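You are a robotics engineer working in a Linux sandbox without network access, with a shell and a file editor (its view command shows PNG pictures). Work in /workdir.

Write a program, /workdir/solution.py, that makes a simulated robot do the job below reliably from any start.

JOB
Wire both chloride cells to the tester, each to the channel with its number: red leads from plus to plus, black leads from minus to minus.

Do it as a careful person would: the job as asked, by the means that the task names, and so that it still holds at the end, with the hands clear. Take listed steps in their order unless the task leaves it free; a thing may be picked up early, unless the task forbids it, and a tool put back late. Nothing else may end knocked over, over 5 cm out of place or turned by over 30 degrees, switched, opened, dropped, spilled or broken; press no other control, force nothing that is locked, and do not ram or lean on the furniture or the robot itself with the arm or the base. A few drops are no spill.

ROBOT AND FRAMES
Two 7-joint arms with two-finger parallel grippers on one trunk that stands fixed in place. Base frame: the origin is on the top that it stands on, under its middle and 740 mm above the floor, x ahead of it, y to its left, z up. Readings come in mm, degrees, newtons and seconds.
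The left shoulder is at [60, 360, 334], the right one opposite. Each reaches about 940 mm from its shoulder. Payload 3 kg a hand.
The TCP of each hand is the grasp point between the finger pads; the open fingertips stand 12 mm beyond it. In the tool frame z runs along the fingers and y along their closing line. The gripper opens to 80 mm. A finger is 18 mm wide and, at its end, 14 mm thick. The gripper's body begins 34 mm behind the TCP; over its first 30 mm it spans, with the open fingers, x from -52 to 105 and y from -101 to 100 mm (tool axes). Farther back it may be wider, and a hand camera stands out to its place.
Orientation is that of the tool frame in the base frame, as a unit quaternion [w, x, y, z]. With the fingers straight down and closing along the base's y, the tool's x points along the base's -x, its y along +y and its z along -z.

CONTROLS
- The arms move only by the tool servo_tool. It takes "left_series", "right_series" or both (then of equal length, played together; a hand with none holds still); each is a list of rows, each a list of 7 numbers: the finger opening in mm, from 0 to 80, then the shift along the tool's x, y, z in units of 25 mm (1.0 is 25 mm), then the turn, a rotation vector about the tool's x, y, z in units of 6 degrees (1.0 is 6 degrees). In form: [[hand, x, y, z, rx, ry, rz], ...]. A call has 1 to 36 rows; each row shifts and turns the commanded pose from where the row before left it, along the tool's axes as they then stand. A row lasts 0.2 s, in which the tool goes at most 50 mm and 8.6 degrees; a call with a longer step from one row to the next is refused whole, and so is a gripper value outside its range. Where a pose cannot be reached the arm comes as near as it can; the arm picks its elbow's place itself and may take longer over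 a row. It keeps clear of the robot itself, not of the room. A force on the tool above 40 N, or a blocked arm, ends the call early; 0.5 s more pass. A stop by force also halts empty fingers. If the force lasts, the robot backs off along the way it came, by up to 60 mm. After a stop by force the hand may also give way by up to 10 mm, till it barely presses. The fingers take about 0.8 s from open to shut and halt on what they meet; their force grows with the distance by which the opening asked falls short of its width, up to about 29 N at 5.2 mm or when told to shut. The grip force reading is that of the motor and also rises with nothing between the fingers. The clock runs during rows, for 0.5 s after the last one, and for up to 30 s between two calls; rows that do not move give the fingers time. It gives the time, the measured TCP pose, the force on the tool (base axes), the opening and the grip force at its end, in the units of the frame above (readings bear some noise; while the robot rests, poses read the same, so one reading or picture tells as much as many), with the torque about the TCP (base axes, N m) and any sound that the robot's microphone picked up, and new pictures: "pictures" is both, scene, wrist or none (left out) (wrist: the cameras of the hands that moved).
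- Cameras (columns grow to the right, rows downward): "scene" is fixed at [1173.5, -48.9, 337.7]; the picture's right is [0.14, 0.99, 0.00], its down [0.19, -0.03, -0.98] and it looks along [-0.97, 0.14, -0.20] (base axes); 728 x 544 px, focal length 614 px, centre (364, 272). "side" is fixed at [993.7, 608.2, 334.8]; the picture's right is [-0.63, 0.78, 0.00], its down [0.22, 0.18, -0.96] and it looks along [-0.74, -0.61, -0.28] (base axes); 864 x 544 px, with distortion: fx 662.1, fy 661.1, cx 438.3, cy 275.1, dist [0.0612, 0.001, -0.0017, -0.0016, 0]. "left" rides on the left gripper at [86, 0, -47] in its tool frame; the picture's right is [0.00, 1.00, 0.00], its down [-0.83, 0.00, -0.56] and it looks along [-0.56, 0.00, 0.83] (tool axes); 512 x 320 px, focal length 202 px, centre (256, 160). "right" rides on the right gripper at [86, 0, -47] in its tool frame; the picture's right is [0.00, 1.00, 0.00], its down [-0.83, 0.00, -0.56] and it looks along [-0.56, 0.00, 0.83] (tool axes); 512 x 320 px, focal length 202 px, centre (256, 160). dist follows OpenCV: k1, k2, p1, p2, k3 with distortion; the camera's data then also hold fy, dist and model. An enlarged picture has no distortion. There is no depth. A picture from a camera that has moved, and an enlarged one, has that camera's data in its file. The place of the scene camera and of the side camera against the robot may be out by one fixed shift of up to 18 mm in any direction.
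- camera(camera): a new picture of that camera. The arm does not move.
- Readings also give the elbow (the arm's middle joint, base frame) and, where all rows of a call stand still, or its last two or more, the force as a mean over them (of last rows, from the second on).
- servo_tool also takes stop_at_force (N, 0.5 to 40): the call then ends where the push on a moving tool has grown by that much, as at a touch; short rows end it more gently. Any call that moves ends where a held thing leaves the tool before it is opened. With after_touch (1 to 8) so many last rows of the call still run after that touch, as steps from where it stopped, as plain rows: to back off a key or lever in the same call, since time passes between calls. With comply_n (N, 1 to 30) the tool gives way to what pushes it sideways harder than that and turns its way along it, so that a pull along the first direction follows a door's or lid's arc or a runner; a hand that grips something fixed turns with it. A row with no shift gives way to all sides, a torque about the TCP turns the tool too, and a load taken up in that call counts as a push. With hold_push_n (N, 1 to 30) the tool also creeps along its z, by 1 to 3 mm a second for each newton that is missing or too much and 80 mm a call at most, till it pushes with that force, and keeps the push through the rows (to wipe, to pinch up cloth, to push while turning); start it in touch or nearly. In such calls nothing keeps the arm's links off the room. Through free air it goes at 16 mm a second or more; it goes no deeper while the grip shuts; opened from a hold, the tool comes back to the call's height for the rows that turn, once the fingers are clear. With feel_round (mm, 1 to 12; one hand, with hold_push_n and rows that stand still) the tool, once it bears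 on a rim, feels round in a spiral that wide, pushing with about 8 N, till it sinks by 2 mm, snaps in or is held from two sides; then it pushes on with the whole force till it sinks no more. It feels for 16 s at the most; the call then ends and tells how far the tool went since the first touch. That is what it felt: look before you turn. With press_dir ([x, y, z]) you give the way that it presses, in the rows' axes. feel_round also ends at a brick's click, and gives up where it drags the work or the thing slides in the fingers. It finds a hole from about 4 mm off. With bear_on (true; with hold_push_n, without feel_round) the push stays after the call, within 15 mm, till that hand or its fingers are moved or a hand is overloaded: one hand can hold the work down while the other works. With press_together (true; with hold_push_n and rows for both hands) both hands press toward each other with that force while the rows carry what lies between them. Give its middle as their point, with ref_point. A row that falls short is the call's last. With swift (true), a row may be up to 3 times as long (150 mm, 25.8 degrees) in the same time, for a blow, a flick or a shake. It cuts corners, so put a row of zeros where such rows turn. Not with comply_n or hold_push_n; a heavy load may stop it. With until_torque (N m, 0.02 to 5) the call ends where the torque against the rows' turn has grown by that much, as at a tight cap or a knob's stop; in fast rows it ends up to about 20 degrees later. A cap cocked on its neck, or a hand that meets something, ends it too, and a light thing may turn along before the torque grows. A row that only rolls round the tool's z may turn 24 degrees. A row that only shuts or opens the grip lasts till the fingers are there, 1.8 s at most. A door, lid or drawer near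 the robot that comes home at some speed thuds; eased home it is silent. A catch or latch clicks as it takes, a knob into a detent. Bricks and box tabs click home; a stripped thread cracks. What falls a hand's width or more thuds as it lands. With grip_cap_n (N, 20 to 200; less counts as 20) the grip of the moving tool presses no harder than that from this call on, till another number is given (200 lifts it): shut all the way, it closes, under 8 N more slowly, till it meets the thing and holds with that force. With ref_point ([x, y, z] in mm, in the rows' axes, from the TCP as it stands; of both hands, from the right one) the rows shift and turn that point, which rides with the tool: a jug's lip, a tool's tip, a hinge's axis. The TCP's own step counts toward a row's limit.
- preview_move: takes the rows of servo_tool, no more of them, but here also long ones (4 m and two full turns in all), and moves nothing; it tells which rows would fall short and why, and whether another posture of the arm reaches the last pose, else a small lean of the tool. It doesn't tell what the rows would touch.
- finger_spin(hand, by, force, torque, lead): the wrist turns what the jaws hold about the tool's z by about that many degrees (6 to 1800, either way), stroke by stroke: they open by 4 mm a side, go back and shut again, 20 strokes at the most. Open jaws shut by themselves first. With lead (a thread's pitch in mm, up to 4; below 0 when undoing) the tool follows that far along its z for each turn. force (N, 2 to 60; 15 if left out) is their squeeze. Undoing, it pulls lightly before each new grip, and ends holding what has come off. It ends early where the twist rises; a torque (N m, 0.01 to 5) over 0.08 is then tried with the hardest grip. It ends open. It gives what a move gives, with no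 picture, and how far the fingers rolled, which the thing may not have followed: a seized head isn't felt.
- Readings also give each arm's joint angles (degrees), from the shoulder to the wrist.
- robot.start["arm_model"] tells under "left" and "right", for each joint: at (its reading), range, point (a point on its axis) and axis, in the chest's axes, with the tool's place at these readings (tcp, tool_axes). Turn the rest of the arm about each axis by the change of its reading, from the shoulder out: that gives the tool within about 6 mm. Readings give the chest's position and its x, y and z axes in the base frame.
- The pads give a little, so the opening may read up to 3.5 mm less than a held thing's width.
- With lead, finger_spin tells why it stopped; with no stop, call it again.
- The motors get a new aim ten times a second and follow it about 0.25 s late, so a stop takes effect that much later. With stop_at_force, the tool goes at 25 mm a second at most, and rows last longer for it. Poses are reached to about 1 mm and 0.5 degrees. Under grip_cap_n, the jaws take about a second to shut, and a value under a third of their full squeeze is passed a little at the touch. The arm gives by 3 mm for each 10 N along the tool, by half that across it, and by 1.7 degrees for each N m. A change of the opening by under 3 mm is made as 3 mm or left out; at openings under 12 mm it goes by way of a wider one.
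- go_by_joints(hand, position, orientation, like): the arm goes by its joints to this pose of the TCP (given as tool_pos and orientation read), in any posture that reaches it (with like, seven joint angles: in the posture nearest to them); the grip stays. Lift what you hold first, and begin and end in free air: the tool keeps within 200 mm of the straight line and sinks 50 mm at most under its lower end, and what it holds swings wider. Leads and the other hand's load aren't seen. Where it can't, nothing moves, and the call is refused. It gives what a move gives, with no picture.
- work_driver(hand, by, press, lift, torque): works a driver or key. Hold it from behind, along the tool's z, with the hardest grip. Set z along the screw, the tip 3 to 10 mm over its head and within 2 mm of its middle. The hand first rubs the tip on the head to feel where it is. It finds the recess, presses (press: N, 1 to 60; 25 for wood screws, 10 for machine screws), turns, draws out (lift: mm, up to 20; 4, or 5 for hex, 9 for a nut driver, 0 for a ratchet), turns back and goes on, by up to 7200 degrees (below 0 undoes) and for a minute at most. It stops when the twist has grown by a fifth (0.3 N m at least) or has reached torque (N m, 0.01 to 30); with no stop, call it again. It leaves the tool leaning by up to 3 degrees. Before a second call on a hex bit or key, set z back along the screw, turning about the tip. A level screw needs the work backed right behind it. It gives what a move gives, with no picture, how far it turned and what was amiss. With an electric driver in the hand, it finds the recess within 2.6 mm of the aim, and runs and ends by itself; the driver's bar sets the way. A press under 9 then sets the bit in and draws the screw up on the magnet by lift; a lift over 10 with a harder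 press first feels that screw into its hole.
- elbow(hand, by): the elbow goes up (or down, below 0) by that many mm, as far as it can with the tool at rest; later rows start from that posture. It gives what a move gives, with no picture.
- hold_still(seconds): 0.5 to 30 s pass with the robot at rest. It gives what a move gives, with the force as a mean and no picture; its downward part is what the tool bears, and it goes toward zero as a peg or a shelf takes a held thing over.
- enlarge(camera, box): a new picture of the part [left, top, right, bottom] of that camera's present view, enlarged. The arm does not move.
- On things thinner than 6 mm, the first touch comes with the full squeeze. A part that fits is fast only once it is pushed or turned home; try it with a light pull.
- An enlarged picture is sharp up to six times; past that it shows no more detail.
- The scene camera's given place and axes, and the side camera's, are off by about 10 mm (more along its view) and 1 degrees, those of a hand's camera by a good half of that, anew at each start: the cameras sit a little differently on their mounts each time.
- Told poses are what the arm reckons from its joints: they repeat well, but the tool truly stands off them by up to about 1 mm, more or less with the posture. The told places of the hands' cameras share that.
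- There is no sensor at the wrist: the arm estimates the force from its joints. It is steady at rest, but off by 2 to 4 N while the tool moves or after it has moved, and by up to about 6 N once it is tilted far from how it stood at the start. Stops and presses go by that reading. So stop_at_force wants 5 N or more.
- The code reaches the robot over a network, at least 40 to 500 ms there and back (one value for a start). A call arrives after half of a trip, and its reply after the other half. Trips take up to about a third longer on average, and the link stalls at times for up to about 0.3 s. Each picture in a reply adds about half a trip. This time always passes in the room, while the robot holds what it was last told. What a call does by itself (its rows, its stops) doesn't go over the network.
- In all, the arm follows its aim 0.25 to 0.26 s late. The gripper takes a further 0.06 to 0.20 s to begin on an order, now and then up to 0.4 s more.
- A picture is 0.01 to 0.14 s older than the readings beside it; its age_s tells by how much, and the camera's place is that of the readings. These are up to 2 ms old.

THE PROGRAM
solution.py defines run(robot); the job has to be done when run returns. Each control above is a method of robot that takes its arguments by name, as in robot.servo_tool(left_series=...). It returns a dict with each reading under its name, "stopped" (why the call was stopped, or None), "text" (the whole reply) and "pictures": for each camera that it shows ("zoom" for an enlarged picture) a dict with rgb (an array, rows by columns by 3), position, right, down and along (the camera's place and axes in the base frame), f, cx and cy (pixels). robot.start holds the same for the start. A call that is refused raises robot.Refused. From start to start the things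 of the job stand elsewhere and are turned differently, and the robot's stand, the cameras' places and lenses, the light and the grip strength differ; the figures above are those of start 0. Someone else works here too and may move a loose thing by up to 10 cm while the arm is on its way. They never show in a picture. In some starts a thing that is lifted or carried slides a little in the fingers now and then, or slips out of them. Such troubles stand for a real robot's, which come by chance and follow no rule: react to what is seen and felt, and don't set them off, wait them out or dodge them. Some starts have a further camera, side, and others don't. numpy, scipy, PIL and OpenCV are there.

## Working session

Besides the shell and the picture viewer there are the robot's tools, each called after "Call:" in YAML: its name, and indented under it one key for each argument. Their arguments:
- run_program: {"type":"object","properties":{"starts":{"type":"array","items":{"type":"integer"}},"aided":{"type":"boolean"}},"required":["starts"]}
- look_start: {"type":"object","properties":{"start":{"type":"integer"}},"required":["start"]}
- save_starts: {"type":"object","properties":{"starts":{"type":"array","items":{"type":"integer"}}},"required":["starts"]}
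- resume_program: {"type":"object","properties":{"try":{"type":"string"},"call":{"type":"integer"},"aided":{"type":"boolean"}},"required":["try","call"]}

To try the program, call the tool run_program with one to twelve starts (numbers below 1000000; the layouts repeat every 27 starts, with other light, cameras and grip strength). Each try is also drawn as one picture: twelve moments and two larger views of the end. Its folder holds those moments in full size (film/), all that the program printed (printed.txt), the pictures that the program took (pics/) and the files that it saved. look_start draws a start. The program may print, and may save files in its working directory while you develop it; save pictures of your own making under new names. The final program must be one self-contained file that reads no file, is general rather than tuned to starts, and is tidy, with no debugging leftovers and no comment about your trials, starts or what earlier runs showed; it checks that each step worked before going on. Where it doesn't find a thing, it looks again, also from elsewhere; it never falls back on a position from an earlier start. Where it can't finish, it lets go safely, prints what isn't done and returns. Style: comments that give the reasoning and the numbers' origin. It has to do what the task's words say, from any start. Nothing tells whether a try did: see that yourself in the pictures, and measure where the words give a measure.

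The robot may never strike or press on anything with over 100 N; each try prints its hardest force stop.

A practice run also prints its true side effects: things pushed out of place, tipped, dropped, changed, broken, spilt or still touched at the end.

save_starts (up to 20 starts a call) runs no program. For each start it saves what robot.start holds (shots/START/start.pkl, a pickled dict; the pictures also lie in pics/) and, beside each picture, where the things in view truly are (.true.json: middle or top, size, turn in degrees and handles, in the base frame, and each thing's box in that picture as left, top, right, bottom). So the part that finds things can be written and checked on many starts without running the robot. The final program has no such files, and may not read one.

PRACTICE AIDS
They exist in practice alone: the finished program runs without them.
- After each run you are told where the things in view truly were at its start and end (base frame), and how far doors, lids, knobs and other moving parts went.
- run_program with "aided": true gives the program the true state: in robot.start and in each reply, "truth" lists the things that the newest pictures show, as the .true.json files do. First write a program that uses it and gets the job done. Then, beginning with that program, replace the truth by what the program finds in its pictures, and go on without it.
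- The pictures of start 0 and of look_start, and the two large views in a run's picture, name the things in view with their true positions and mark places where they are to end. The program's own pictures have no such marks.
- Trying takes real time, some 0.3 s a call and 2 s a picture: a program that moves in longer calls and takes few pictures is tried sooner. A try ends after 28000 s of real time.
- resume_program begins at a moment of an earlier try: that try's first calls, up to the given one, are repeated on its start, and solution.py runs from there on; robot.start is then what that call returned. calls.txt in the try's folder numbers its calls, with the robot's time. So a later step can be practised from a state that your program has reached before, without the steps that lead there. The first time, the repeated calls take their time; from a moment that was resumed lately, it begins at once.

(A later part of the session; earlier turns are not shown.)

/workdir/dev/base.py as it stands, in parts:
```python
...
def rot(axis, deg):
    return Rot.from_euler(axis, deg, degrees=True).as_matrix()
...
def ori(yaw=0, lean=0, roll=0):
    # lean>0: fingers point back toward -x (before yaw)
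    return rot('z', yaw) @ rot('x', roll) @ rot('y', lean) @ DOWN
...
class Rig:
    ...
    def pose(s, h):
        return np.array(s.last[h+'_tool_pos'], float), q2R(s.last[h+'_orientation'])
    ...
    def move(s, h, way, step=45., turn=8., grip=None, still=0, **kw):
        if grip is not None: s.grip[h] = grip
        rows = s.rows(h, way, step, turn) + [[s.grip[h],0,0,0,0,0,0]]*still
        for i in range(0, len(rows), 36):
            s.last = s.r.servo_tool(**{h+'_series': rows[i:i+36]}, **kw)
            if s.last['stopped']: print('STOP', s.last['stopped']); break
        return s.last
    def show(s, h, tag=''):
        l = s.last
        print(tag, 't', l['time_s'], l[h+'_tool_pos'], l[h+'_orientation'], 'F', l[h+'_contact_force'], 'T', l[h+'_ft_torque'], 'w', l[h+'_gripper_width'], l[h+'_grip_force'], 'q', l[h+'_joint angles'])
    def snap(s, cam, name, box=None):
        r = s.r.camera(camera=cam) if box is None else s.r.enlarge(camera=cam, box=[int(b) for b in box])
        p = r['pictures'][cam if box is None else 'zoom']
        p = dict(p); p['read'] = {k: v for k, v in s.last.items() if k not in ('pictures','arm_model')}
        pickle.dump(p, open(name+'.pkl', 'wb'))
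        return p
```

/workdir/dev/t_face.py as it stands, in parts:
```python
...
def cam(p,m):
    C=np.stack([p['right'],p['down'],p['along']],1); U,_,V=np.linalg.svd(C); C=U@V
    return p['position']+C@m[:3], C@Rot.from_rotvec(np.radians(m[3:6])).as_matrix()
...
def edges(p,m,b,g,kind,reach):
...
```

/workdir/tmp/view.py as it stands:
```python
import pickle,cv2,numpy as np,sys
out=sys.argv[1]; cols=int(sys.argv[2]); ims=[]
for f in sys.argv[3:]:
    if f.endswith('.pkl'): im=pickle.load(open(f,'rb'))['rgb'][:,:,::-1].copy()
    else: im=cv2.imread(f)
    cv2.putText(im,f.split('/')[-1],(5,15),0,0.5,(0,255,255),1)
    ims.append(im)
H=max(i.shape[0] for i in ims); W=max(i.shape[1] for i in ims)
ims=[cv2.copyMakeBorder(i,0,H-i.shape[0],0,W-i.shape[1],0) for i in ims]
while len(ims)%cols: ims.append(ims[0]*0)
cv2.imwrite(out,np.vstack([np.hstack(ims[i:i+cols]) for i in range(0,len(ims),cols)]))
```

View /workdir/tmp/v.png

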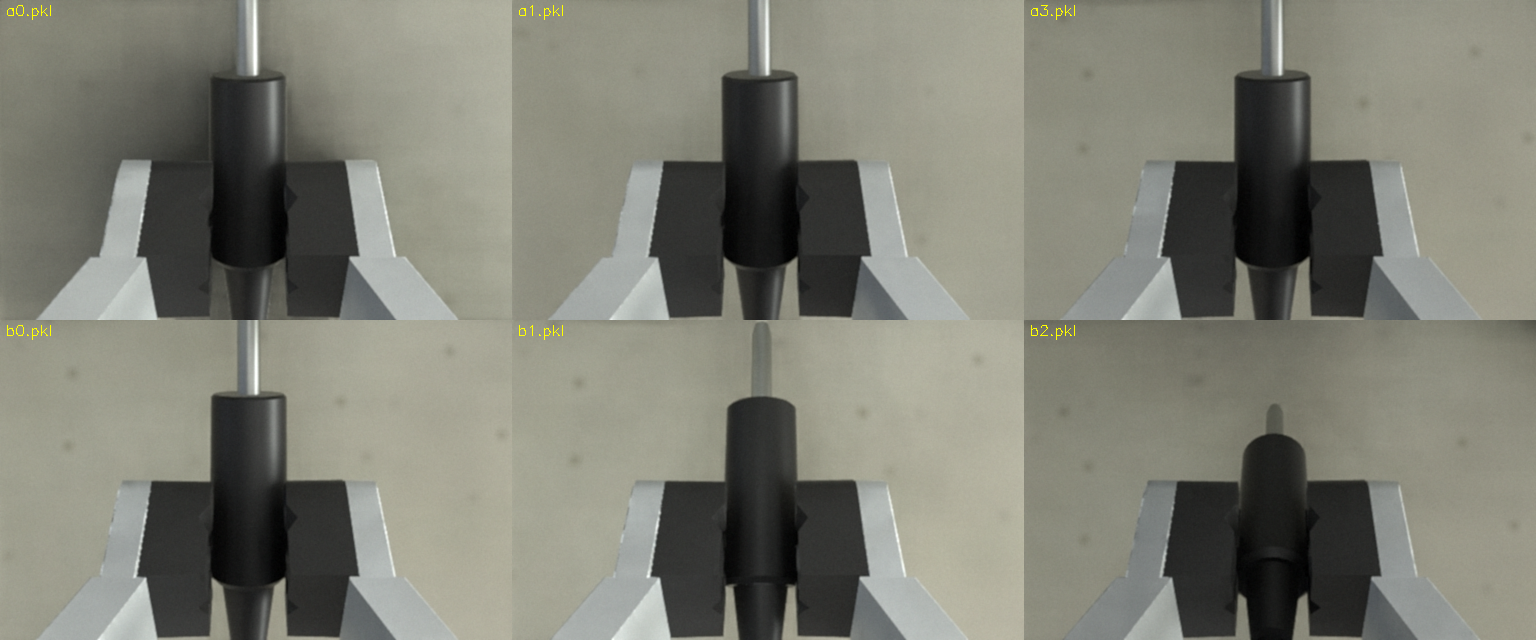

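```bash
cd /workdir; cat > dev/t_m.py <<'E'
import sys; sys.argv=sys.argv[:1]
exec(open('dev/t_face.py').read().split("if __name__")[0])
x=pickle.load(open('tmp/xright.pkl','rb')); m=x[:6]; cb=x[17:20]; tb=x[6:9]
L=lambda n:pickle.load(open(D+n+'.pkl','rb'))
def ray(p,u,v):
    o,C=cam(p,m); d=C@[(u-p['cx'])/p['f'],(v-p['cy'])/p['f'],1]; return o,d/np.linalg.norm(d)
def loc(b,X):
    a=np.radians(b[2]); d=X-[b[0],b[1],0]; return np.array([d[0]*np.cos(a)+d[1]*np.sin(a),-d[0]*np.sin(a)+d[1]*np.cos(a),d[2]]).round(1)
def tri(*r):
    A=sum(np.eye(3)-np.outer(d,d) for o,d in r); return np.linalg.solve(A,sum((np.eye(3)-np.outer(d,d))@o for o,d in r))
def onz(p,u,v,z): o,d=ray(p,u,v); return o+d*(z-o[2])/d[2]
c0,c3,top,t0=L('cright0'),L('cright3'),L('top'),L('tright0')
print('rod',loc(cb,tri(ray(c0,255,60),ray(c3,253,221))))
print('corner',loc(cb,tri(ray(c0,386,45),ray(c3,368,241))))
for n,(u,v) in dict(fl=(146,250),fl2=(216,248),fr=(298,243),fr2=(368,241),bl=(144,51),br=(354,45)).items(): print(n,loc(cb,onz(c3,u,v,130)))
print('cap',loc(cb,onz(c3,329,137,145)),loc(cb,onz(c3,343,137,145)))
print('tcorner',loc(tb,tri(ray(t0,25,112),ray(top,214,209))),loc(tb,tri(ray(t0,460,112),ray(top,468,211))))
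for u,v in ((214,109),(468,111)): print(loc(tb,onz(top,u,v,124)))
print('bracket',loc(tb,onz(c0,352,186,4)),loc(tb,onz(c0,352,125,4)))
print('pole',onz(top,282,30,30),onz(top,254,5,30), 'base',onz(top,117,38,15),onz(top,75,76,15))
E
python3 dev/t_m.py
python3 - <<'E'
s=open('/workdir/dev/e3.py').read()
s=s[:s.index('def tr(')]
s+='''
def tr(robot,g):
    for t in robot.camera(camera='right')['truth']+robot.camera(camera='side')['truth']:
        if (t['name']=='chloride cell' and t['centre'][1]<0): print('   ',t['name'],t['centre'],t['yaw'],t['tilt'],t['foot_top_z'])
def run(robot):
    g = Rig(robot); h='right'
    R=ori(24,35); c=np.array([162,-108,0])+rot('z',24)@[64,47.5,129]
    a=R[:,2]
    g.move(h,[(c-a*50+[0,0,100],R),(c-a*30,R)],grip=62); g.show(h); g.snap(h,'a')
    g.move(h,[(c,R)],step=4,stop_at_force=8); g.show(h); g.snap(h,'b')
    g.move(h,[],grip=0,still=3); g.show(h); tr(robot,g)
    d=np.array([np.cos(np.radians(-25)),np.sin(np.radians(-25)),0])
    for i in range(8):
        Rr=g.pose(h)[1]; rv=Rr.T@[0,0,-3/6/2]
        g.last=robot.servo_tool(right_series=[[0,*(Rr.T@d*5/25).tolist(),*rv.tolist()]]*2); g.show(h); print(g.last['stopped'],g.last.get('heard'))
        if i%2: tr(robot,g)
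    g.snap(h,'c')
    g.move(h,[],grip=66,still=3); p,R=g.pose(h); g.move(h,[(p-R[:,2]*50,R)],step=10); tr(robot,g)
'''
open('/workdir/dev/e8.py','w').write(s)
E
cat dev/base.py dev/e8.py > solution.py
```

```text
rod [-15.9  -0.5 117.2]
corner [ -1.1  68.8 131.8]
fl [ -1.1 -69.3 130. ]
fl2 [ -0.5 -25.5 130. ]
fr [ -1.4  26.1 130. ]
fr2 [ -0.7  70.  130. ]
bl [-131.4  -69.3  130. ]
br [-129.6   70.3  130. ]
cap [-64.7  46.2 145. ] [-64.4  54.6 145. ]
tcorner [  -3.3 -131.9  124.6] [ -3.  132.7 124.8]
[-108. -133.  124.]
[-107.6  132.7  124. ]
bracket [ -22.1 -160.3    4. ] [-105.9 -143.8    4. ]
pole [66.96187169 -1.1729724  30.        ] [ 29.96906855 -43.58356495  30.        ] base [  71.75844161 -260.18093137   15.        ] [ 132.01516149 -326.97554188   15.        ]
```

Call:
run_program:
  starts: [1]
  aided: true

```text
start 1: the program ran to its end; ended at 30 s after 28 calls; force stops 0; side effects: none; picture: runs/009_start1/film.png
truly, at the start (base frame, mm): black lead middle [470.0, -68.0, 3.0]; black plug middle [349.0, -80.0, 7.0], turned 66.0 degrees; black plug middle [402.0, 39.0, 7.0], turned 60.0 degrees; red lead middle [492.0, 72.0, 4.0]; red plug middle [414.0, -27.0, 7.0], turned 113.0 degrees; red plug middle [370.0, 105.0, 7.0], turned 104.0 degrees; black lead middle [493.0, 255.0, 3.0]; black plug middle [377.0, 215.0, 7.0], turned 78.0 degrees; black plug middle [401.0, 336.0, 7.0], turned 78.0 degrees; red lead middle [607.0, 287.0, -1.0]; red plug middle [494.0, 237.0, 7.0], turned 84.0 degrees; red plug middle [510.0, 359.0, 6.0], turned 84.0 degrees; chloride cell middle [255.0, 415.0, 72.0], turned 80.0 degrees
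truly, at the end (base frame, mm): black lead middle [470.0, -68.0, 3.0]; black plug middle [349.0, -80.0, 7.0], turned 66.0 degrees; black plug middle [402.0, 39.0, 7.0], turned 60.0 degrees; red lead middle [492.0, 72.0, 4.0]; red plug middle [414.0, -27.0, 7.0], turned 113.0 degrees; red plug middle [370.0, 105.0, 7.0], turned 104.0 degrees; black lead middle [493.0, 255.0, 3.0]; black plug middle [377.0, 215.0, 7.0], turned 78.0 degrees; black plug middle [401.0, 336.0, 7.0], turned 78.0 degrees; red lead middle [607.0, 287.0, -1.0]; red plug middle [494.0, 237.0, 7.0], turned 84.0 degrees; red plug middle [510.0, 359.0, 6.0], turned 84.0 degrees; chloride cell middle [201.0, -111.0, 72.0], turned 85.0 degrees; chloride cell middle [255.0, 415.0, 72.0], turned 80.0 degrees
2.2] T [-0.22, -0.35, 0.38] w 61.9 0.1 q [36.4, 4.3, 19.9, 142.0, 18.3, 65.6, 20.3]
 t 6.2 [201.9, -38.0, 128.4] [-0.293, -0.198, 0.933, -0.062] F [-2.0, 0.7, 1.1] T [-0.2, -0.36, 0.28] w 61.9 0.1 q [37.1, 6.1, 20.6, 145.0, 19.1, 60.6, 20.0]
 t 8.4 [202.1, -37.5, 128.5] [-0.293, -0.198, 0.933, -0.062] F [-0.6, 3.5, 1.9] T [-0.17, -0.4, 0.32] w 45.0 40.0 q [37.1, 6.1, 20.7, 144.9, 19.2, 60.5, 20.1]
    chloride cell [162.0, -108.0, 72.0] 114.0 0 [0.0, 144.0]
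    chloride cell [162.0, -108.0, 72.0] 114.0 0 [0.0, 144.0]
 t 10.8 [209.8, -40.8, 128.7] [-0.295, -0.172, 0.938, -0.052] F [-4.1, 7.5, 3.6] T [-0.28, 0.23, 0.2] w 45.0 39.7 q [36.2, 5.9, 19.9, 145.3, 20.5, 60.0, 20.5]
None None
 t 12.0 [218.8, -44.6, 128.5] [-0.296, -0.142, 0.944, -0.043] F [-6.2, 9.8, 1.8] T [-0.29, -0.61, -0.28] w 44.7 40.0 q [35.2, 5.5, 19.0, 145.7, 21.8, 59.5, 21.2]
None None
    chloride cell [170.0, -110.0, 72.0] 107.0 0 [0.0, 144.0]
    chloride cell [170.0, -110.0, 72.0] 107.0 0 [0.0, 144.0]
 t 14.4 [226.8, -48.5, 128.6] [-0.297, -0.115, 0.947, -0.035] F [-9.6, 10.5, 0.6] T [0.78, 0.15, -0.29] w 45.0 40.6 q [34.3, 5.3, 18.2, 146.1, 22.8, 59.2, 21.9]
None None
 t 15.6 [235.6, -52.2, 128.8] [-0.297, -0.089, 0.95, -0.026] F [-9.9, 12.4, 1.4] T [-0.33, -0.3, -0.56] w 45.0 40.6 q [33.4, 5.1, 17.4, 146.3, 24.0, 58.8, 22.4]
None None
    chloride cell [179.0, -111.0, 72.0] 100.0 0 [0.0, 144.0]
    chloride cell [179.0, -111.0, 72.0] 100.0 0 [0.0, 144.0]
 t 18.0 [244.0, -55.9, 128.8] [-0.298, -0.063, 0.952, -0.018] F [-8.8, 12.7, 1.9] T [-0.11, -0.14, -0.98] w 45.0 40.2 q [32.5, 5.0, 16.6, 146.5, 25.0, 58.4, 23.0]
None None
 t 19.3 [252.8, -59.9, 129.1] [-0.3, -0.036, 0.953, -0.008] F [-12.2, 15.4, 1.8] T [-0.05, -0.21, -1.1] w 45.0 39.9 q [31.5, 4.9, 15.8, 146.7, 26.3, 58.1, 23.5]
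None None
    chloride cell [189.0, -111.0, 72.0] 93.0 0 [0.0, 145.0]
    chloride cell [189.0, -111.0, 72.0] 93.0 0 [0.0, 145.0]
 t 21.7 [262.0, -64.6, 128.4] [-0.302, -0.008, 0.953, -0.002] F [-12.4, 14.1, 1.5] T [-0.15, -0.28, -0.94] w 45.0 40.3 q [30.6, 5.0, 14.9, 146.6, 27.0, 57.9, 24.3]
None None
 t 22.9 [271.4, -67.7, 128.7] [-0.301, 0.021, 0.953, 0.008] F [-12.7, 16.4, 2.6] T [-0.07, -0.15, -1.27] w 45.2 39.9 q [29.8, 4.9, 14.2, 146.7, 28.3, 57.3, 25.1]
None None
    chloride cell [201.0, -111.0, 72.0] 86.0 0 [0.0, 144.0]
    chloride cell [201.0, -111.0, 72.0] 86.0 0 [0.0, 144.0]
    chloride cell [201.0, -111.0, 72.0] 85.0 0 [0.0, 144.0]
    chloride cell [201.0, -111.0, 72.0] 85.0 0 [0.0, 144.0]
```

```bash
cd /workdir; d=runs/009_start1; cut -c1-150 $d/printed.txt | grep -v '^None None' | head -12;  python3 tmp/view.py tmp/v.png 3 $d/{a,b,c}.pkl
```

```text
 t 3.1 [216.1, -31.7, 154.0] [-0.295, -0.199, 0.932, -0.063] F [-1.0, 3.2, 2.2] T [-0.22, -0.35, 0.38] w 61.9 0.1 q [36.4, 4.3, 19.9, 142.0, 18.3, 65.
 t 6.2 [201.9, -38.0, 128.4] [-0.293, -0.198, 0.933, -0.062] F [-2.0, 0.7, 1.1] T [-0.2, -0.36, 0.28] w 61.9 0.1 q [37.1, 6.1, 20.6, 145.0, 19.1, 60.6
 t 8.4 [202.1, -37.5, 128.5] [-0.293, -0.198, 0.933, -0.062] F [-0.6, 3.5, 1.9] T [-0.17, -0.4, 0.32] w 45.0 40.0 q [37.1, 6.1, 20.7, 144.9, 19.2, 60.
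    chloride cell [162.0, -108.0, 72.0] 114.0 0 [0.0, 144.0]
    chloride cell [162.0, -108.0, 72.0] 114.0 0 [0.0, 144.0]
 t 10.8 [209.8, -40.8, 128.7] [-0.295, -0.172, 0.938, -0.052] F [-4.1, 7.5, 3.6] T [-0.28, 0.23, 0.2] w 45.0 39.7 q [36.2, 5.9, 19.9, 145.3, 20.5, 60.
 t 12.0 [218.8, -44.6, 128.5] [-0.296, -0.142, 0.944, -0.043] F [-6.2, 9.8, 1.8] T [-0.29, -0.61, -0.28] w 44.7 40.0 q [35.2, 5.5, 19.0, 145.7, 21.8, 
    chloride cell [170.0, -110.0, 72.0] 107.0 0 [0.0, 144.0]
    chloride cell [170.0, -110.0, 72.0] 107.0 0 [0.0, 144.0]
 t 14.4 [226.8, -48.5, 128.6] [-0.297, -0.115, 0.947, -0.035] F [-9.6, 10.5, 0.6] T [0.78, 0.15, -0.29] w 45.0 40.6 q [34.3, 5.3, 18.2, 146.1, 22.8, 5
 t 15.6 [235.6, -52.2, 128.8] [-0.297, -0.089, 0.95, -0.026] F [-9.9, 12.4, 1.4] T [-0.33, -0.3, -0.56] w 45.0 40.6 q [33.4, 5.1, 17.4, 146.3, 24.0, 5
    chloride cell [179.0, -111.0, 72.0] 100.0 0 [0.0, 144.0]
```

View /workdir/tmp/v.png

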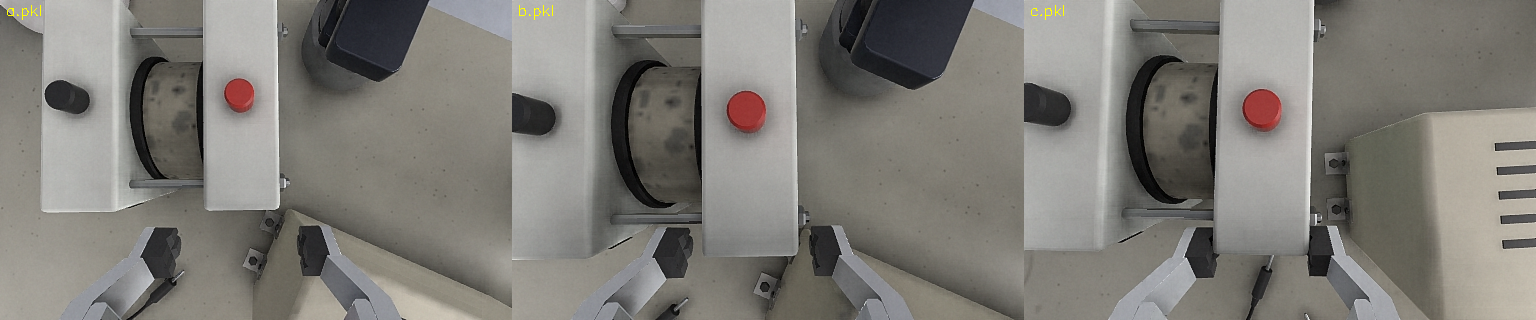

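```bash
cd /workdir; mkdir -p src; cat > src/a_head.py <<'E'
"""Wire two chloride cells to the channels of the tester with four banana leads.

The sockets face away from the robot and lie only 45 mm above the bench, so a plug is
picked with the hand leaning back by 40 degrees and is pushed in with the same lean: the
hand's body then stays in front of the housing and its camera passes over the top.
Everything is found with the hand cameras, whose mounts are first calibrated on the
tester, which is bolted down.

Units are mm, degrees and newtons, in the base frame.  The yaw of a housing is the
direction in which its sockets face, and the yaw of a plug points from its pin to its
cord, so that a seated plug has the yaw of its housing.
"""
import itertools
from dataclasses import dataclass

import cv2
import numpy as np
from scipy.ndimage import map_coordinates
from scipy.spatial.transform import Rotation

UP = np.array([0.0, 0.0, 1.0])
COLOURS = ("black", "red")

# The parts' dimensions, measured by triangulation from calibrated hand camera pictures.
SOCKET_Z = 45.0
DISC_RADIUS = 12.3           # the coloured disc round a socket
PIN = 18.0                   # a plug: pin, cylindrical body, conical boot, then the cord
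BODY = 30.0
BOOT = 10.0
BODY_RADIUS = 6.5
BOOT_RADII = (4.45, 3.05)
CORD = 330.0                 # from boot to boot


@dataclass(frozen=True)
class Build:
    """The shape of a housing; sideways measures count from the middle of its face."""
    half_width: float
    depth: float
    height: float
    sockets: tuple           # minus (black) and plus (red) alternate
    label_at: float          # two blue labels, this far to either side
    label_half: float
    label_z: tuple
    digit_at: float          # the number's place, from the middle of its label
    digit_height: float


TESTER = Build(135.0, 110.0, 125.0, (-99.0, -37.0, 37.0, 99.0), 68.0, 50.0, (81.8, 101.7), 40.5, 10.5)
CELL = Build(70.0, 130.0, 130.0, (-47.5, 47.5), 47.5, 22.5, (98.8, 116.8), 16.3, 8.0)


class Trouble(Exception):
    """A step did not work; the caller looks again and tries anew."""


def turn(axis, degrees):
    return Rotation.from_euler(axis, degrees, degrees=True).as_matrix()


def heading(yaw):
    return np.array([np.cos(np.radians(yaw)), np.sin(np.radians(yaw)), 0.0])


def yaw_of(vector):
    return float(np.degrees(np.arctan2(vector[1], vector[0])))


def wrap(degrees):
    return (degrees + 180.0) % 360.0 - 180.0


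def length(vectors):
    return np.linalg.norm(vectors, axis=-1)


def unit(vectors):
    return vectors / np.maximum(length(vectors), 1e-9)[..., None]


def grid(*axes):
    """All combinations of the given coordinates, one point to a row."""
    return np.stack(np.meshgrid(*axes, indexing="ij"), -1).reshape(-1, len(axes)).astype(float)


class Housing:
    """The tester or a cell.  Its pose is (x, y, yaw) of the foot of its face's middle."""

    def __init__(self, build, pose):
        self.build = build
        self.pose = np.array(pose, float)

    @property
    def yaw(self):
        return float(self.pose[2])

    @property
    def middle(self):
        return self.place([-self.build.depth / 2, 0.0, 0.0])

    def place(self, local):
        """From (out of the face, sideways, up) to the base frame."""
        c, s = heading(self.yaw)[:2]
        return np.asarray(local, float) @ [[c, s, 0], [-s, c, 0], [0, 0, 1]] + [*self.pose[:2], 0]

    def local(self, points):
        c, s = heading(self.yaw)[:2]
        return (np.asarray(points, float) - [*self.pose[:2], 0]) @ [[c, -s, 0], [s, c, 0], [0, 0, 1]]

    def socket(self, index):
        return self.place([0.0, self.build.sockets[index], SOCKET_Z])

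    def blocks(self):
        """The solid as boxes (low corner, high corner) in its own frame."""
        b = self.build
        shell = ([-b.depth, -b.half_width, 0], [0, b.half_width, b.height])
        if b is TESTER:
            return [shell, ([-95, -160, 0], [-15, 160, 26])]                # with its brackets
        return [shell, ([-122, -78, 8], [-8, 78, 122]), ([-74, -57, 0], [-56, 57, 145])]  # nuts, caps


@dataclass
class Plug:
    colour: str
    front: np.ndarray        # the middle of the body's front face, where the pin begins
    yaw: float

    def at(self, back):
        """The point on the axis so far behind the front face."""
        return self.front + back * heading(self.yaw)
E
cat > src/b_vision.py <<'E'


# ------------------------------------------------------------------------------ pictures

class View:
    """A hand camera's picture, with the camera's told pose corrected for its mount."""

    def __init__(self, picture, mount):
        self.rgb = np.asarray(picture["rgb"], np.float32)
        self.f = picture["f"]
        self.centre = np.array([picture["cx"], picture["cy"]])
        self.size = np.array(self.rgb.shape[1::-1])
        u, _, vt = np.linalg.svd(np.stack([picture["right"], picture["down"], picture["along"]], 1))
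        self.told = np.asarray(picture["position"], float), u @ vt
        self.set_mount(mount)
        # A lens blurs light, not its gamma code, so edges lie true only in linear light.
        # Green is low on red, black and blue alike and high on bench and housings.
        self.light = cv2.GaussianBlur((self.rgb[..., 1] / 255) ** 2.3, (0, 0), 0.7)

    def set_mount(self, mount):
        """mount: the camera's shift and turn from its told pose, in its own axes."""
        position, axes = self.told
        self.position = position + axes @ mount[:3]
        self.axes = axes @ Rotation.from_rotvec(np.radians(mount[3:6])).as_matrix()

    def project(self, points):
        local = (points - self.position) @ self.axes
        return local[..., :2] / np.maximum(local[..., 2:], 1.0) * self.f + self.centre

    def at_height(self, pixels, z):
        """Where the rays through these pixels meet the level z."""
        flat = (np.asarray(pixels, float) - self.centre) / self.f
        rays = np.concatenate([flat, np.ones_like(flat[..., :1])], -1) @ self.axes.T
        return self.position + rays * (z - self.position[2]) / np.minimum(rays[..., 2:], -1e-3)

    def shows(self, pixels, margin=0.0):
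        return np.all((pixels >= margin) & (pixels <= self.size - margin), -1)

    def outline(self, points, tangents, outward):
        """A contour in space as pixels, and its outward normals in the picture."""
        pixels = self.project(points)
        along = unit(self.project(points + 0.1 * tangents) - pixels)
        normals = along[:, ::-1] * [1, -1]
        side = np.sum((self.project(points + 0.1 * outward) - pixels) * normals, 1)
        return self, pixels, normals * np.where(side < 0, -1, 1)[:, None]

    def balanced(self):
        """The picture over its median colour: bench and housings, which fill it, become 1."""
        return self.rgb / np.median(self.rgb[::4, ::4].reshape(-1, 3), 0)


def sample(image, pixels, order=1):
    """Pixel coordinates count from the picture's corner, so centres lie at halves."""
    return map_coordinates(image, [pixels[..., 1] - 0.5, pixels[..., 0] - 0.5], order=order, mode="nearest")


def ramp(values, low, high):
    return np.clip((values - low) / (high - low), 0, 1)


def excess(a, b):
    """By how much one colour channel exceeds another, whatever the brightness."""
    return (a - b) / (a + b + 0.1)


def find_edges(view, pixels, normals, reach):
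    """The steepest step from dark to light along each normal: its offset, and if it is real."""
    step = 0.5
    offsets = np.arange(-reach - 2.0, reach + 2.01, step)
    profiles = sample(view.light, pixels[:, None] + normals[:, None] * offsets[:, None], order=3)
    slopes = np.gradient(profiles, axis=1)
    rows = np.arange(len(pixels))
    best = slopes[:, 4:-4].argmax(1) + 4
    before, peak, after = (slopes[rows, best + k] for k in (-1, 0, 1))
    fraction = 0.5 * (before - after) / np.minimum(before - 2 * peak + after, -1e-9)
    dark, light = profiles[rows, best - 4], profiles[rows, best + 4]
    real = (peak >= before) & (peak >= after) & (light > 1.35 * dark + 0.008) & view.shows(pixels, 3)
    return offsets[best] + step * np.clip(fraction, -1, 1), real


def fit_edges(outlines, guess, spread, reaches, bias=0.0):
    """Fit parameters so that the contours outlines(parameters) lie on the pictures' edges.

    The search narrows over reaches (pixels).  spread tells how far each parameter may well
    be from its guess.  Cauchy weights discount hidden parts and strange edges.  Returns the
    parameters and each contour point's remaining offset (NaN where no edge was found).
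    """
    def pixels(values):
        return np.vstack([outline[1] for outline in outlines(values)])

    guess, spread = np.array(guess, float), np.array(spread, float)
    values = guess.copy()
    for reach in reaches:
        contours = outlines(values)
        offsets, real = map(np.concatenate, zip(*(find_edges(*c, reach) for c in contours)))
        offsets = offsets - bias
        real &= np.isfinite(offsets)
        offsets = np.where(real, offsets, 0.0)
        normals = np.vstack([c[2] for c in contours])
        start = pixels(values)
        slopes = np.stack([np.sum((pixels(values + 0.01 * e) - start) * normals, 1) / 0.01
                           for e in np.eye(len(values))], 1)
        change = np.zeros(len(values))
        for scale in np.geomspace(reach, max(reach / 6, 0.4), 8):
            weights = real / (1 + ((offsets - slopes @ change) / scale) ** 2)
            matrix = slopes.T @ (slopes * weights[:, None]) + np.diag(spread ** -2)
            change = np.linalg.solve(matrix, slopes.T @ (weights * offsets) + (guess - values) / spread ** 2)
        values = values + change
    return values, np.where(real, offsets - slopes @ change, np.nan)


# ------------------------------------------------------------------------------ housings

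def face_outline(view, housing):
    """The contours of the socket discs and the labels on a housing's face."""
    b = housing.build
    angles = np.linspace(0, 2 * np.pi, 32, endpoint=False)
    ring = np.c_[np.cos(angles), np.sin(angles)]
    points = [[side, SOCKET_Z] + DISC_RADIUS * ring for side in b.sockets]
    normals = [ring] * len(b.sockets)
    for middle, sign in itertools.product((-b.label_at, b.label_at), (-1, 1)):
        points.append(grid(middle + np.linspace(-0.85, 0.85, 14) * b.label_half, [b.label_z[sign > 0]]))
        normals.append(np.tile([0, sign], (14, 1)))
        if b is TESTER:          # a cell's labels run right to the edges of its blocks
            points.append(grid([middle + sign * b.label_half], np.mean(b.label_z) + np.linspace(-5, 5, 5)))
            normals.append(np.tile([sign, 0], (5, 1)))
    points, normals = np.vstack(points), np.vstack(normals)
    sideways = heading(housing.yaw + 90)
    return view.outline(housing.place(np.c_[np.zeros(len(points)), points]),
                        np.outer(normals[:, 0], UP) - np.outer(normals[:, 1], sideways),
                        np.outer(normals[:, 0], sideways) + np.outer(normals[:, 1], UP))


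def fit_housing(view, housing, slack):
    """The housing as this picture shows it within about slack mm, or None if it does not."""
    distance = length(housing.place([0, 0, SOCKET_Z]) - view.position)
    reach = max(slack * view.f / distance, 4.0)
    pose, misses = fit_edges(lambda p: [face_outline(view, Housing(housing.build, p))], housing.pose,
                             [slack, slack, slack / 2], [reach, reach * 0.7, reach / 2, 3, 2])
    fitted = Housing(housing.build, pose)
    shown = view.shows(face_outline(view, fitted)[1], 3)
    matched = np.abs(misses) < 1.0
    # A seated plug and its cord may hide a third of a disc, so half of the contour will do.
    return fitted if matched.sum() >= max(20, 0.5 * shown.sum()) else None


def face_pattern(build):
    """Points on a face by the colour that they must have."""
    label = np.vstack([grid([0], m + np.linspace(-0.85, 0.85, 7) * build.label_half,
                            np.mean(build.label_z) + np.array([-6, 0, 6]))
                       for m in (-build.label_at, build.label_at)])
    black, red = (grid([0], np.add.outer(build.sockets[k::2], [-7, 7]).ravel(), SOCKET_Z + np.array([-3, 4]))
                  for k in (0, 1))
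    plain = grid([0], np.add.outer(build.sockets, [-18, 18]).ravel(), [SOCKET_Z - 10, SOCKET_Z + 10])
    return {"left label": label[:21], "right label": label[21:], "black": black, "red": red, "plain": plain}


def find_housings(view):
    """All housings whose face the picture shows, roughly, each with a score up to 1.

    Each blue patch is tried as either label of either build, at every yaw.  The trial
    heights allow for a camera that sits up to 20 mm off its told place.
    """
    r, g, b = cv2.split(view.balanced())
    blue = cv2.morphologyEx(ramp(excess(b, r), 0.15, 0.3), cv2.MORPH_CLOSE, np.ones((5, 5)))
    red = ramp(excess(r, g), 0.1, 0.3)
    dark = ramp(g / (cv2.dilate(g, np.ones((15, 15))) + 0.01), 0.7, 0.45)
    colours = {"left label": blue, "right label": blue, "red": red,
               "black": dark * (1 - red) * (1 - blue), "plain": (1 - dark) * (1 - red) * (1 - blue)}
    _, _, stats, centres = cv2.connectedComponentsWithStats((blue > 0.5).astype(np.uint8))
    found = []
    for centre, build in itertools.product(centres[1:][stats[1:, cv2.CC_STAT_AREA] > 30], (TESTER, CELL)):
        pattern = face_pattern(build)
        trials = grid(np.arange(-70, 71, 3), (-build.label_at, build.label_at), (-16, -8, 0, 8, 16))
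        yaws, sides, lifts = trials.T
        sideways = np.c_[-np.sin(np.radians(yaws)), np.cos(np.radians(yaws)), 0 * yaws]
        label_z = np.mean(build.label_z)
        feet = view.at_height(centre + 0.5, (label_z + lifts)[:, None]) - sides[:, None] * sideways - label_z * UP
        shares = []
        for name, points in pattern.items():
            pixels = view.project(feet[:, None] + points[:, 1:2] * sideways[:, None] + points[:, 2:] * UP)
            shares.append(np.mean(sample(colours[name], pixels) * view.shows(pixels), 1))
        scores = (np.mean(shares, 0) + np.min(shares, 0)) / 2 - np.abs(lifts) / 1000
        best = scores.argmax()
        # The trial height stood for the camera's error: go back to the true height.
        foot = view.at_height(view.project(feet[best] + label_z * UP), label_z)
        if scores[best] > 0.65:
            found.append((float(scores[best]), Housing(build, [*foot[:2], yaws[best]])))
    return distinct(found)


def distinct(scored):
    """The best of each group of housings that stand in one place."""
    kept = []
    for score, housing in sorted(scored, key=lambda item: -item[0]):
        if all(length(housing.pose[:2] - other.pose[:2]) > 110 for _, other in kept):
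            kept.append((score, housing))
    return kept


def calibrate(views, tester):
    """A camera's mount and the tester's pose, from pictures of its face from several sides."""
    def outlines(values):
        for view in views:
            view.set_mount(values[:6])
        return [face_outline(view, Housing(TESTER, values[6:])) for view in views]

    best = None
    for along in (0.0, 12.0, -12.0):     # a mount is worst along the line of sight
        values, misses = fit_edges(outlines, [0, 0, along, 0, 0, 0, *tester.pose],
                                   [8, 8, 12, 1, 1, 1, 30, 30, 5], [20, 16, 12, 8, 5, 3, 2])
        share = np.mean(np.abs(misses) < 1.0)
        if best is None or share > best[0]:
            best = share, values
    share, values = best
    if share < 0.6:
        raise Trouble("the tester's face does not fit the calibration pictures")
    outlines(values)
    return values[:6], Housing(TESTER, values[6:])


GLYPHS = (("..###..", ".####..", "#..##..", "...##..", "...##..", "...##..", "...##..", "#######"),
          (".#####.", "##...##", ".....##", "....##.", "..###..", ".##....", "##.....", "#######"))


def looks_like_two(view, housing, side):
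    """Above 0 if the label on this side (-1 or 1) ends in a 2, below 0 if in a 1."""
    b = housing.build
    cell = b.digit_height / 8
    sideways = side * b.label_at + b.digit_at + np.arange(-13, 14) * cell / 2
    heights = np.mean(b.label_z) - np.arange(-11, 12) * cell / 2
    points = housing.place(grid([0], sideways, heights))
    patch = sample(view.rgb[..., 0], view.project(points)).reshape(27, 23).T.astype(np.float32)
    matches = []
    for glyph in GLYPHS:
        ink = np.pad(np.kron([[c == "#" for c in row] for row in glyph], np.ones((2, 2))), 1)
        ink = cv2.GaussianBlur(ink.astype(np.float32), (0, 0), 0.8)
        matches.append(cv2.matchTemplate(patch, ink, cv2.TM_CCOEFF_NORMED).max())
    return matches[1] - matches[0]
E
cat > dev/load.py <<'E'
import glob,json,pickle,sys,os,time
for _f in sorted(glob.glob('/workdir/src/*.py')): exec(compile(open(_f).read(),_f,'exec'))
np.set_printoptions(suppress=True,linewidth=200,precision=2)
def L(f):
    if f.endswith('.pkl'): return pickle.load(open(f,'rb'))
    p={k:(np.array(v) if isinstance(v,list) else v) for k,v in json.load(open(f[:-4]+'.json')).items()}; p['rgb']=cv2.imread(f)[:,:,::-1]; return p
Z6=np.zeros(6)
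E
cat > dev/t1.py <<'E'
exec(open('/workdir/dev/load.py').read())
for d in sorted(glob.glob('runs/006*')):
    print(d,[((np.array(t['centre'])+65*heading(t['yaw']-90))[:2].round(),t['yaw']-90) for t in L(d+'/truth.pkl') if 'cell' in t['name']])
    for f in ('f0right','f0left','f1right','f2left'):
        t=time.time(); v=View(L(f'{d}/{f}.pkl'),Z6); r=find_housings(v)
        print('   ',f,[(round(s,2),'T' if h.build is TESTER else 'C',*h.pose.round().astype(int).tolist()) for s,h in r],round(time.time()-t,2))
D='runs/007_start0/'; ims=[]
for h in ('right','left'):
    V=[View(L(f'{D}t{h}{i}.pkl'),Z6) for i in range(4)]
    r=find_housings(V[0]); print(r[0][0],r[0][1].pose)
    t=time.time(); m,T=calibrate(V,r[0][1]); print(m,T.pose,time.time()-t)
    print([looks_like_two(V[0],T,s) for s in (-1,1)])
    for i in range(4,7): print(fit_housing(View(L(f'{D}t{h}{i}.pkl'),m),T,5).pose)
    for i in range(3):
        v=View(L(f'{D}c{h}{i}.pkl'),m); r=[x for x in find_housings(v) if x[1].build is CELL]
        if r: c=fit_housing(v,r[0][1],6); print('cell',r[0][0],r[0][1].pose,c.pose,[looks_like_two(v,c,s) for s in (-1,1)])
        if i==0:
          for hh,vv in ((c,v),(T,V[0])):
            b=hh.build; s=np.arange(-25,25,.1)+b.label_at+b.digit_at-10; z=np.mean(b.label_z)-np.arange(-12,12,.1)
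            im=sample(vv.rgb[...,0],vv.project(hh.place(grid([0],s if hh is c or h=='left' else s-2*b.label_at,z)))).reshape(500,240).T
            im[:20,350]=255; im[120,:20]=255; ims.append(im)
cv2.imwrite('tmp/v.png',np.vstack([np.hstack(ims[:2]),np.hstack(ims[2:])]))
E
python3 dev/t1.py
```

```text
runs/006_start1 [(array([319., 404.]), -10.0), (array([221., -82.]), 24.0)]
    f0right [] 0.02
    f0left [(0.9, 'C', 318, 405, -10), (0.71, 'T', 319, 143, -1)] 0.03
    f1right [(0.81, 'T', 323, 134, 2)] 0.02
    f2left [(0.72, 'T', 316, 153, 2)] 0.01
runs/006_start11 [(array([ 318., -411.]), 8.0), (array([254., 119.]), 3.0)]
    f0right [] 0.05
    f0left [] 0.01
    f1right [] 0.03
    f2left [(0.83, 'T', 317, -169, -1)] 0.02
runs/006_start13 [(array([ 319., -306.]), -1.0), (array([272., 204.]), -29.0)]
    f0right [(0.96, 'T', 318, -50, -1), (0.95, 'C', 319, -310, -1)] 0.03
    f0left [] 0.02
    f1right [(1.0, 'T', 316, -53, -1)] 0.03
    f2left [(0.67, 'T', 324, -48, -1)] 0.04
runs/006_start15 [(array([332., 419.]), -7.0), (array([238., -75.]), 27.0)]
    f0right [] 0.02
    f0left [(0.96, 'C', 338, 414, -7), (0.81, 'T', 324, 155, 2)] 0.03
    f1right [] 0.05
    f2left [(0.81, 'T', 323, 143, -1)] 0.02
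runs/006_start4 [(array([ 321., -380.]), 15.0), (array([272., 113.]), -6.0)]
    f0right [(1.0, 'C', 315, -386, 14), (0.99, 'T', 311, -155, -1)] 0.03
    f0left [] 0.02
    f1right [(0.95, 'T', 310, -156, -1)] 0.03
    f2left [(0.89, 'T', 312, -154, -1)] 0.02
runs/006_start9 [(array([ 286., -201.]), 13.0), (array([328., 299.]), -3.0)]
    f0right [(0.87, 'C', 286, -200, 14)] 0.04
    f0left [(0.92, 'C', 325, 297, -4), (0.8, 'T', 310, 55, -1)] 0.03
    f1right [(0.87, 'C', 290, -194, 14), (0.75, 'T', 316, 52, -1)] 0.03
    f2left [(0.86, 'T', 313, 49, -1), (0.7, 'C', 283, -197, 11)] 0.03
0.7530133724212646 [318.16  49.23  -1.  ]
[ 0.71 -2.31 -4.6  -0.51  0.28 -0.11] [316.38  50.26   0.06] 0.5295829772949219
[np.float32(-0.6123338), np.float32(-0.026881099)]
[316.13  50.16   0.08]
[316.03  49.6    0.17]
[316.13  49.75   0.11]
cell 0.9574071764945984 [ 300.48 -202.29    2.  ] [ 301.15 -201.98    2.53] [np.float32(-0.6870178), np.float32(-0.65481424)]
cell 0.941395103931427 [ 300.77 -202.02    2.  ] [ 301.3  -201.92    2.48] [np.float32(-0.64238834), np.float32(-0.59396684)]
cell 0.836967945098877 [ 301.05 -201.63    2.  ] [ 301.5  -202.15    2.56] [np.float32(-0.64585793), np.float32(-0.6598166)]
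0.8679046955108642 [307.18  52.15  -1.  ]
[-2.97  1.62 12.01  0.07 -0.44 -0.43] [314.24  49.18  -0.1 ] 0.5394749641418457
[np.float32(-0.60958326), np.float32(0.12078941)]
[314.65  49.29  -0.13]
[314.61  48.93  -0.06]
[314.1   49.05  -0.13]
cell 1.0 [306.35 314.83  -1.  ] [306.66 314.52  -2.01] [np.float32(-0.042545915), np.float32(-0.07368934)][ WARN:0@2.348] global loadsave.cpp:1063 imwrite_ Unsupported depth image for selected encoder is fallbacked to CV_8U.
```

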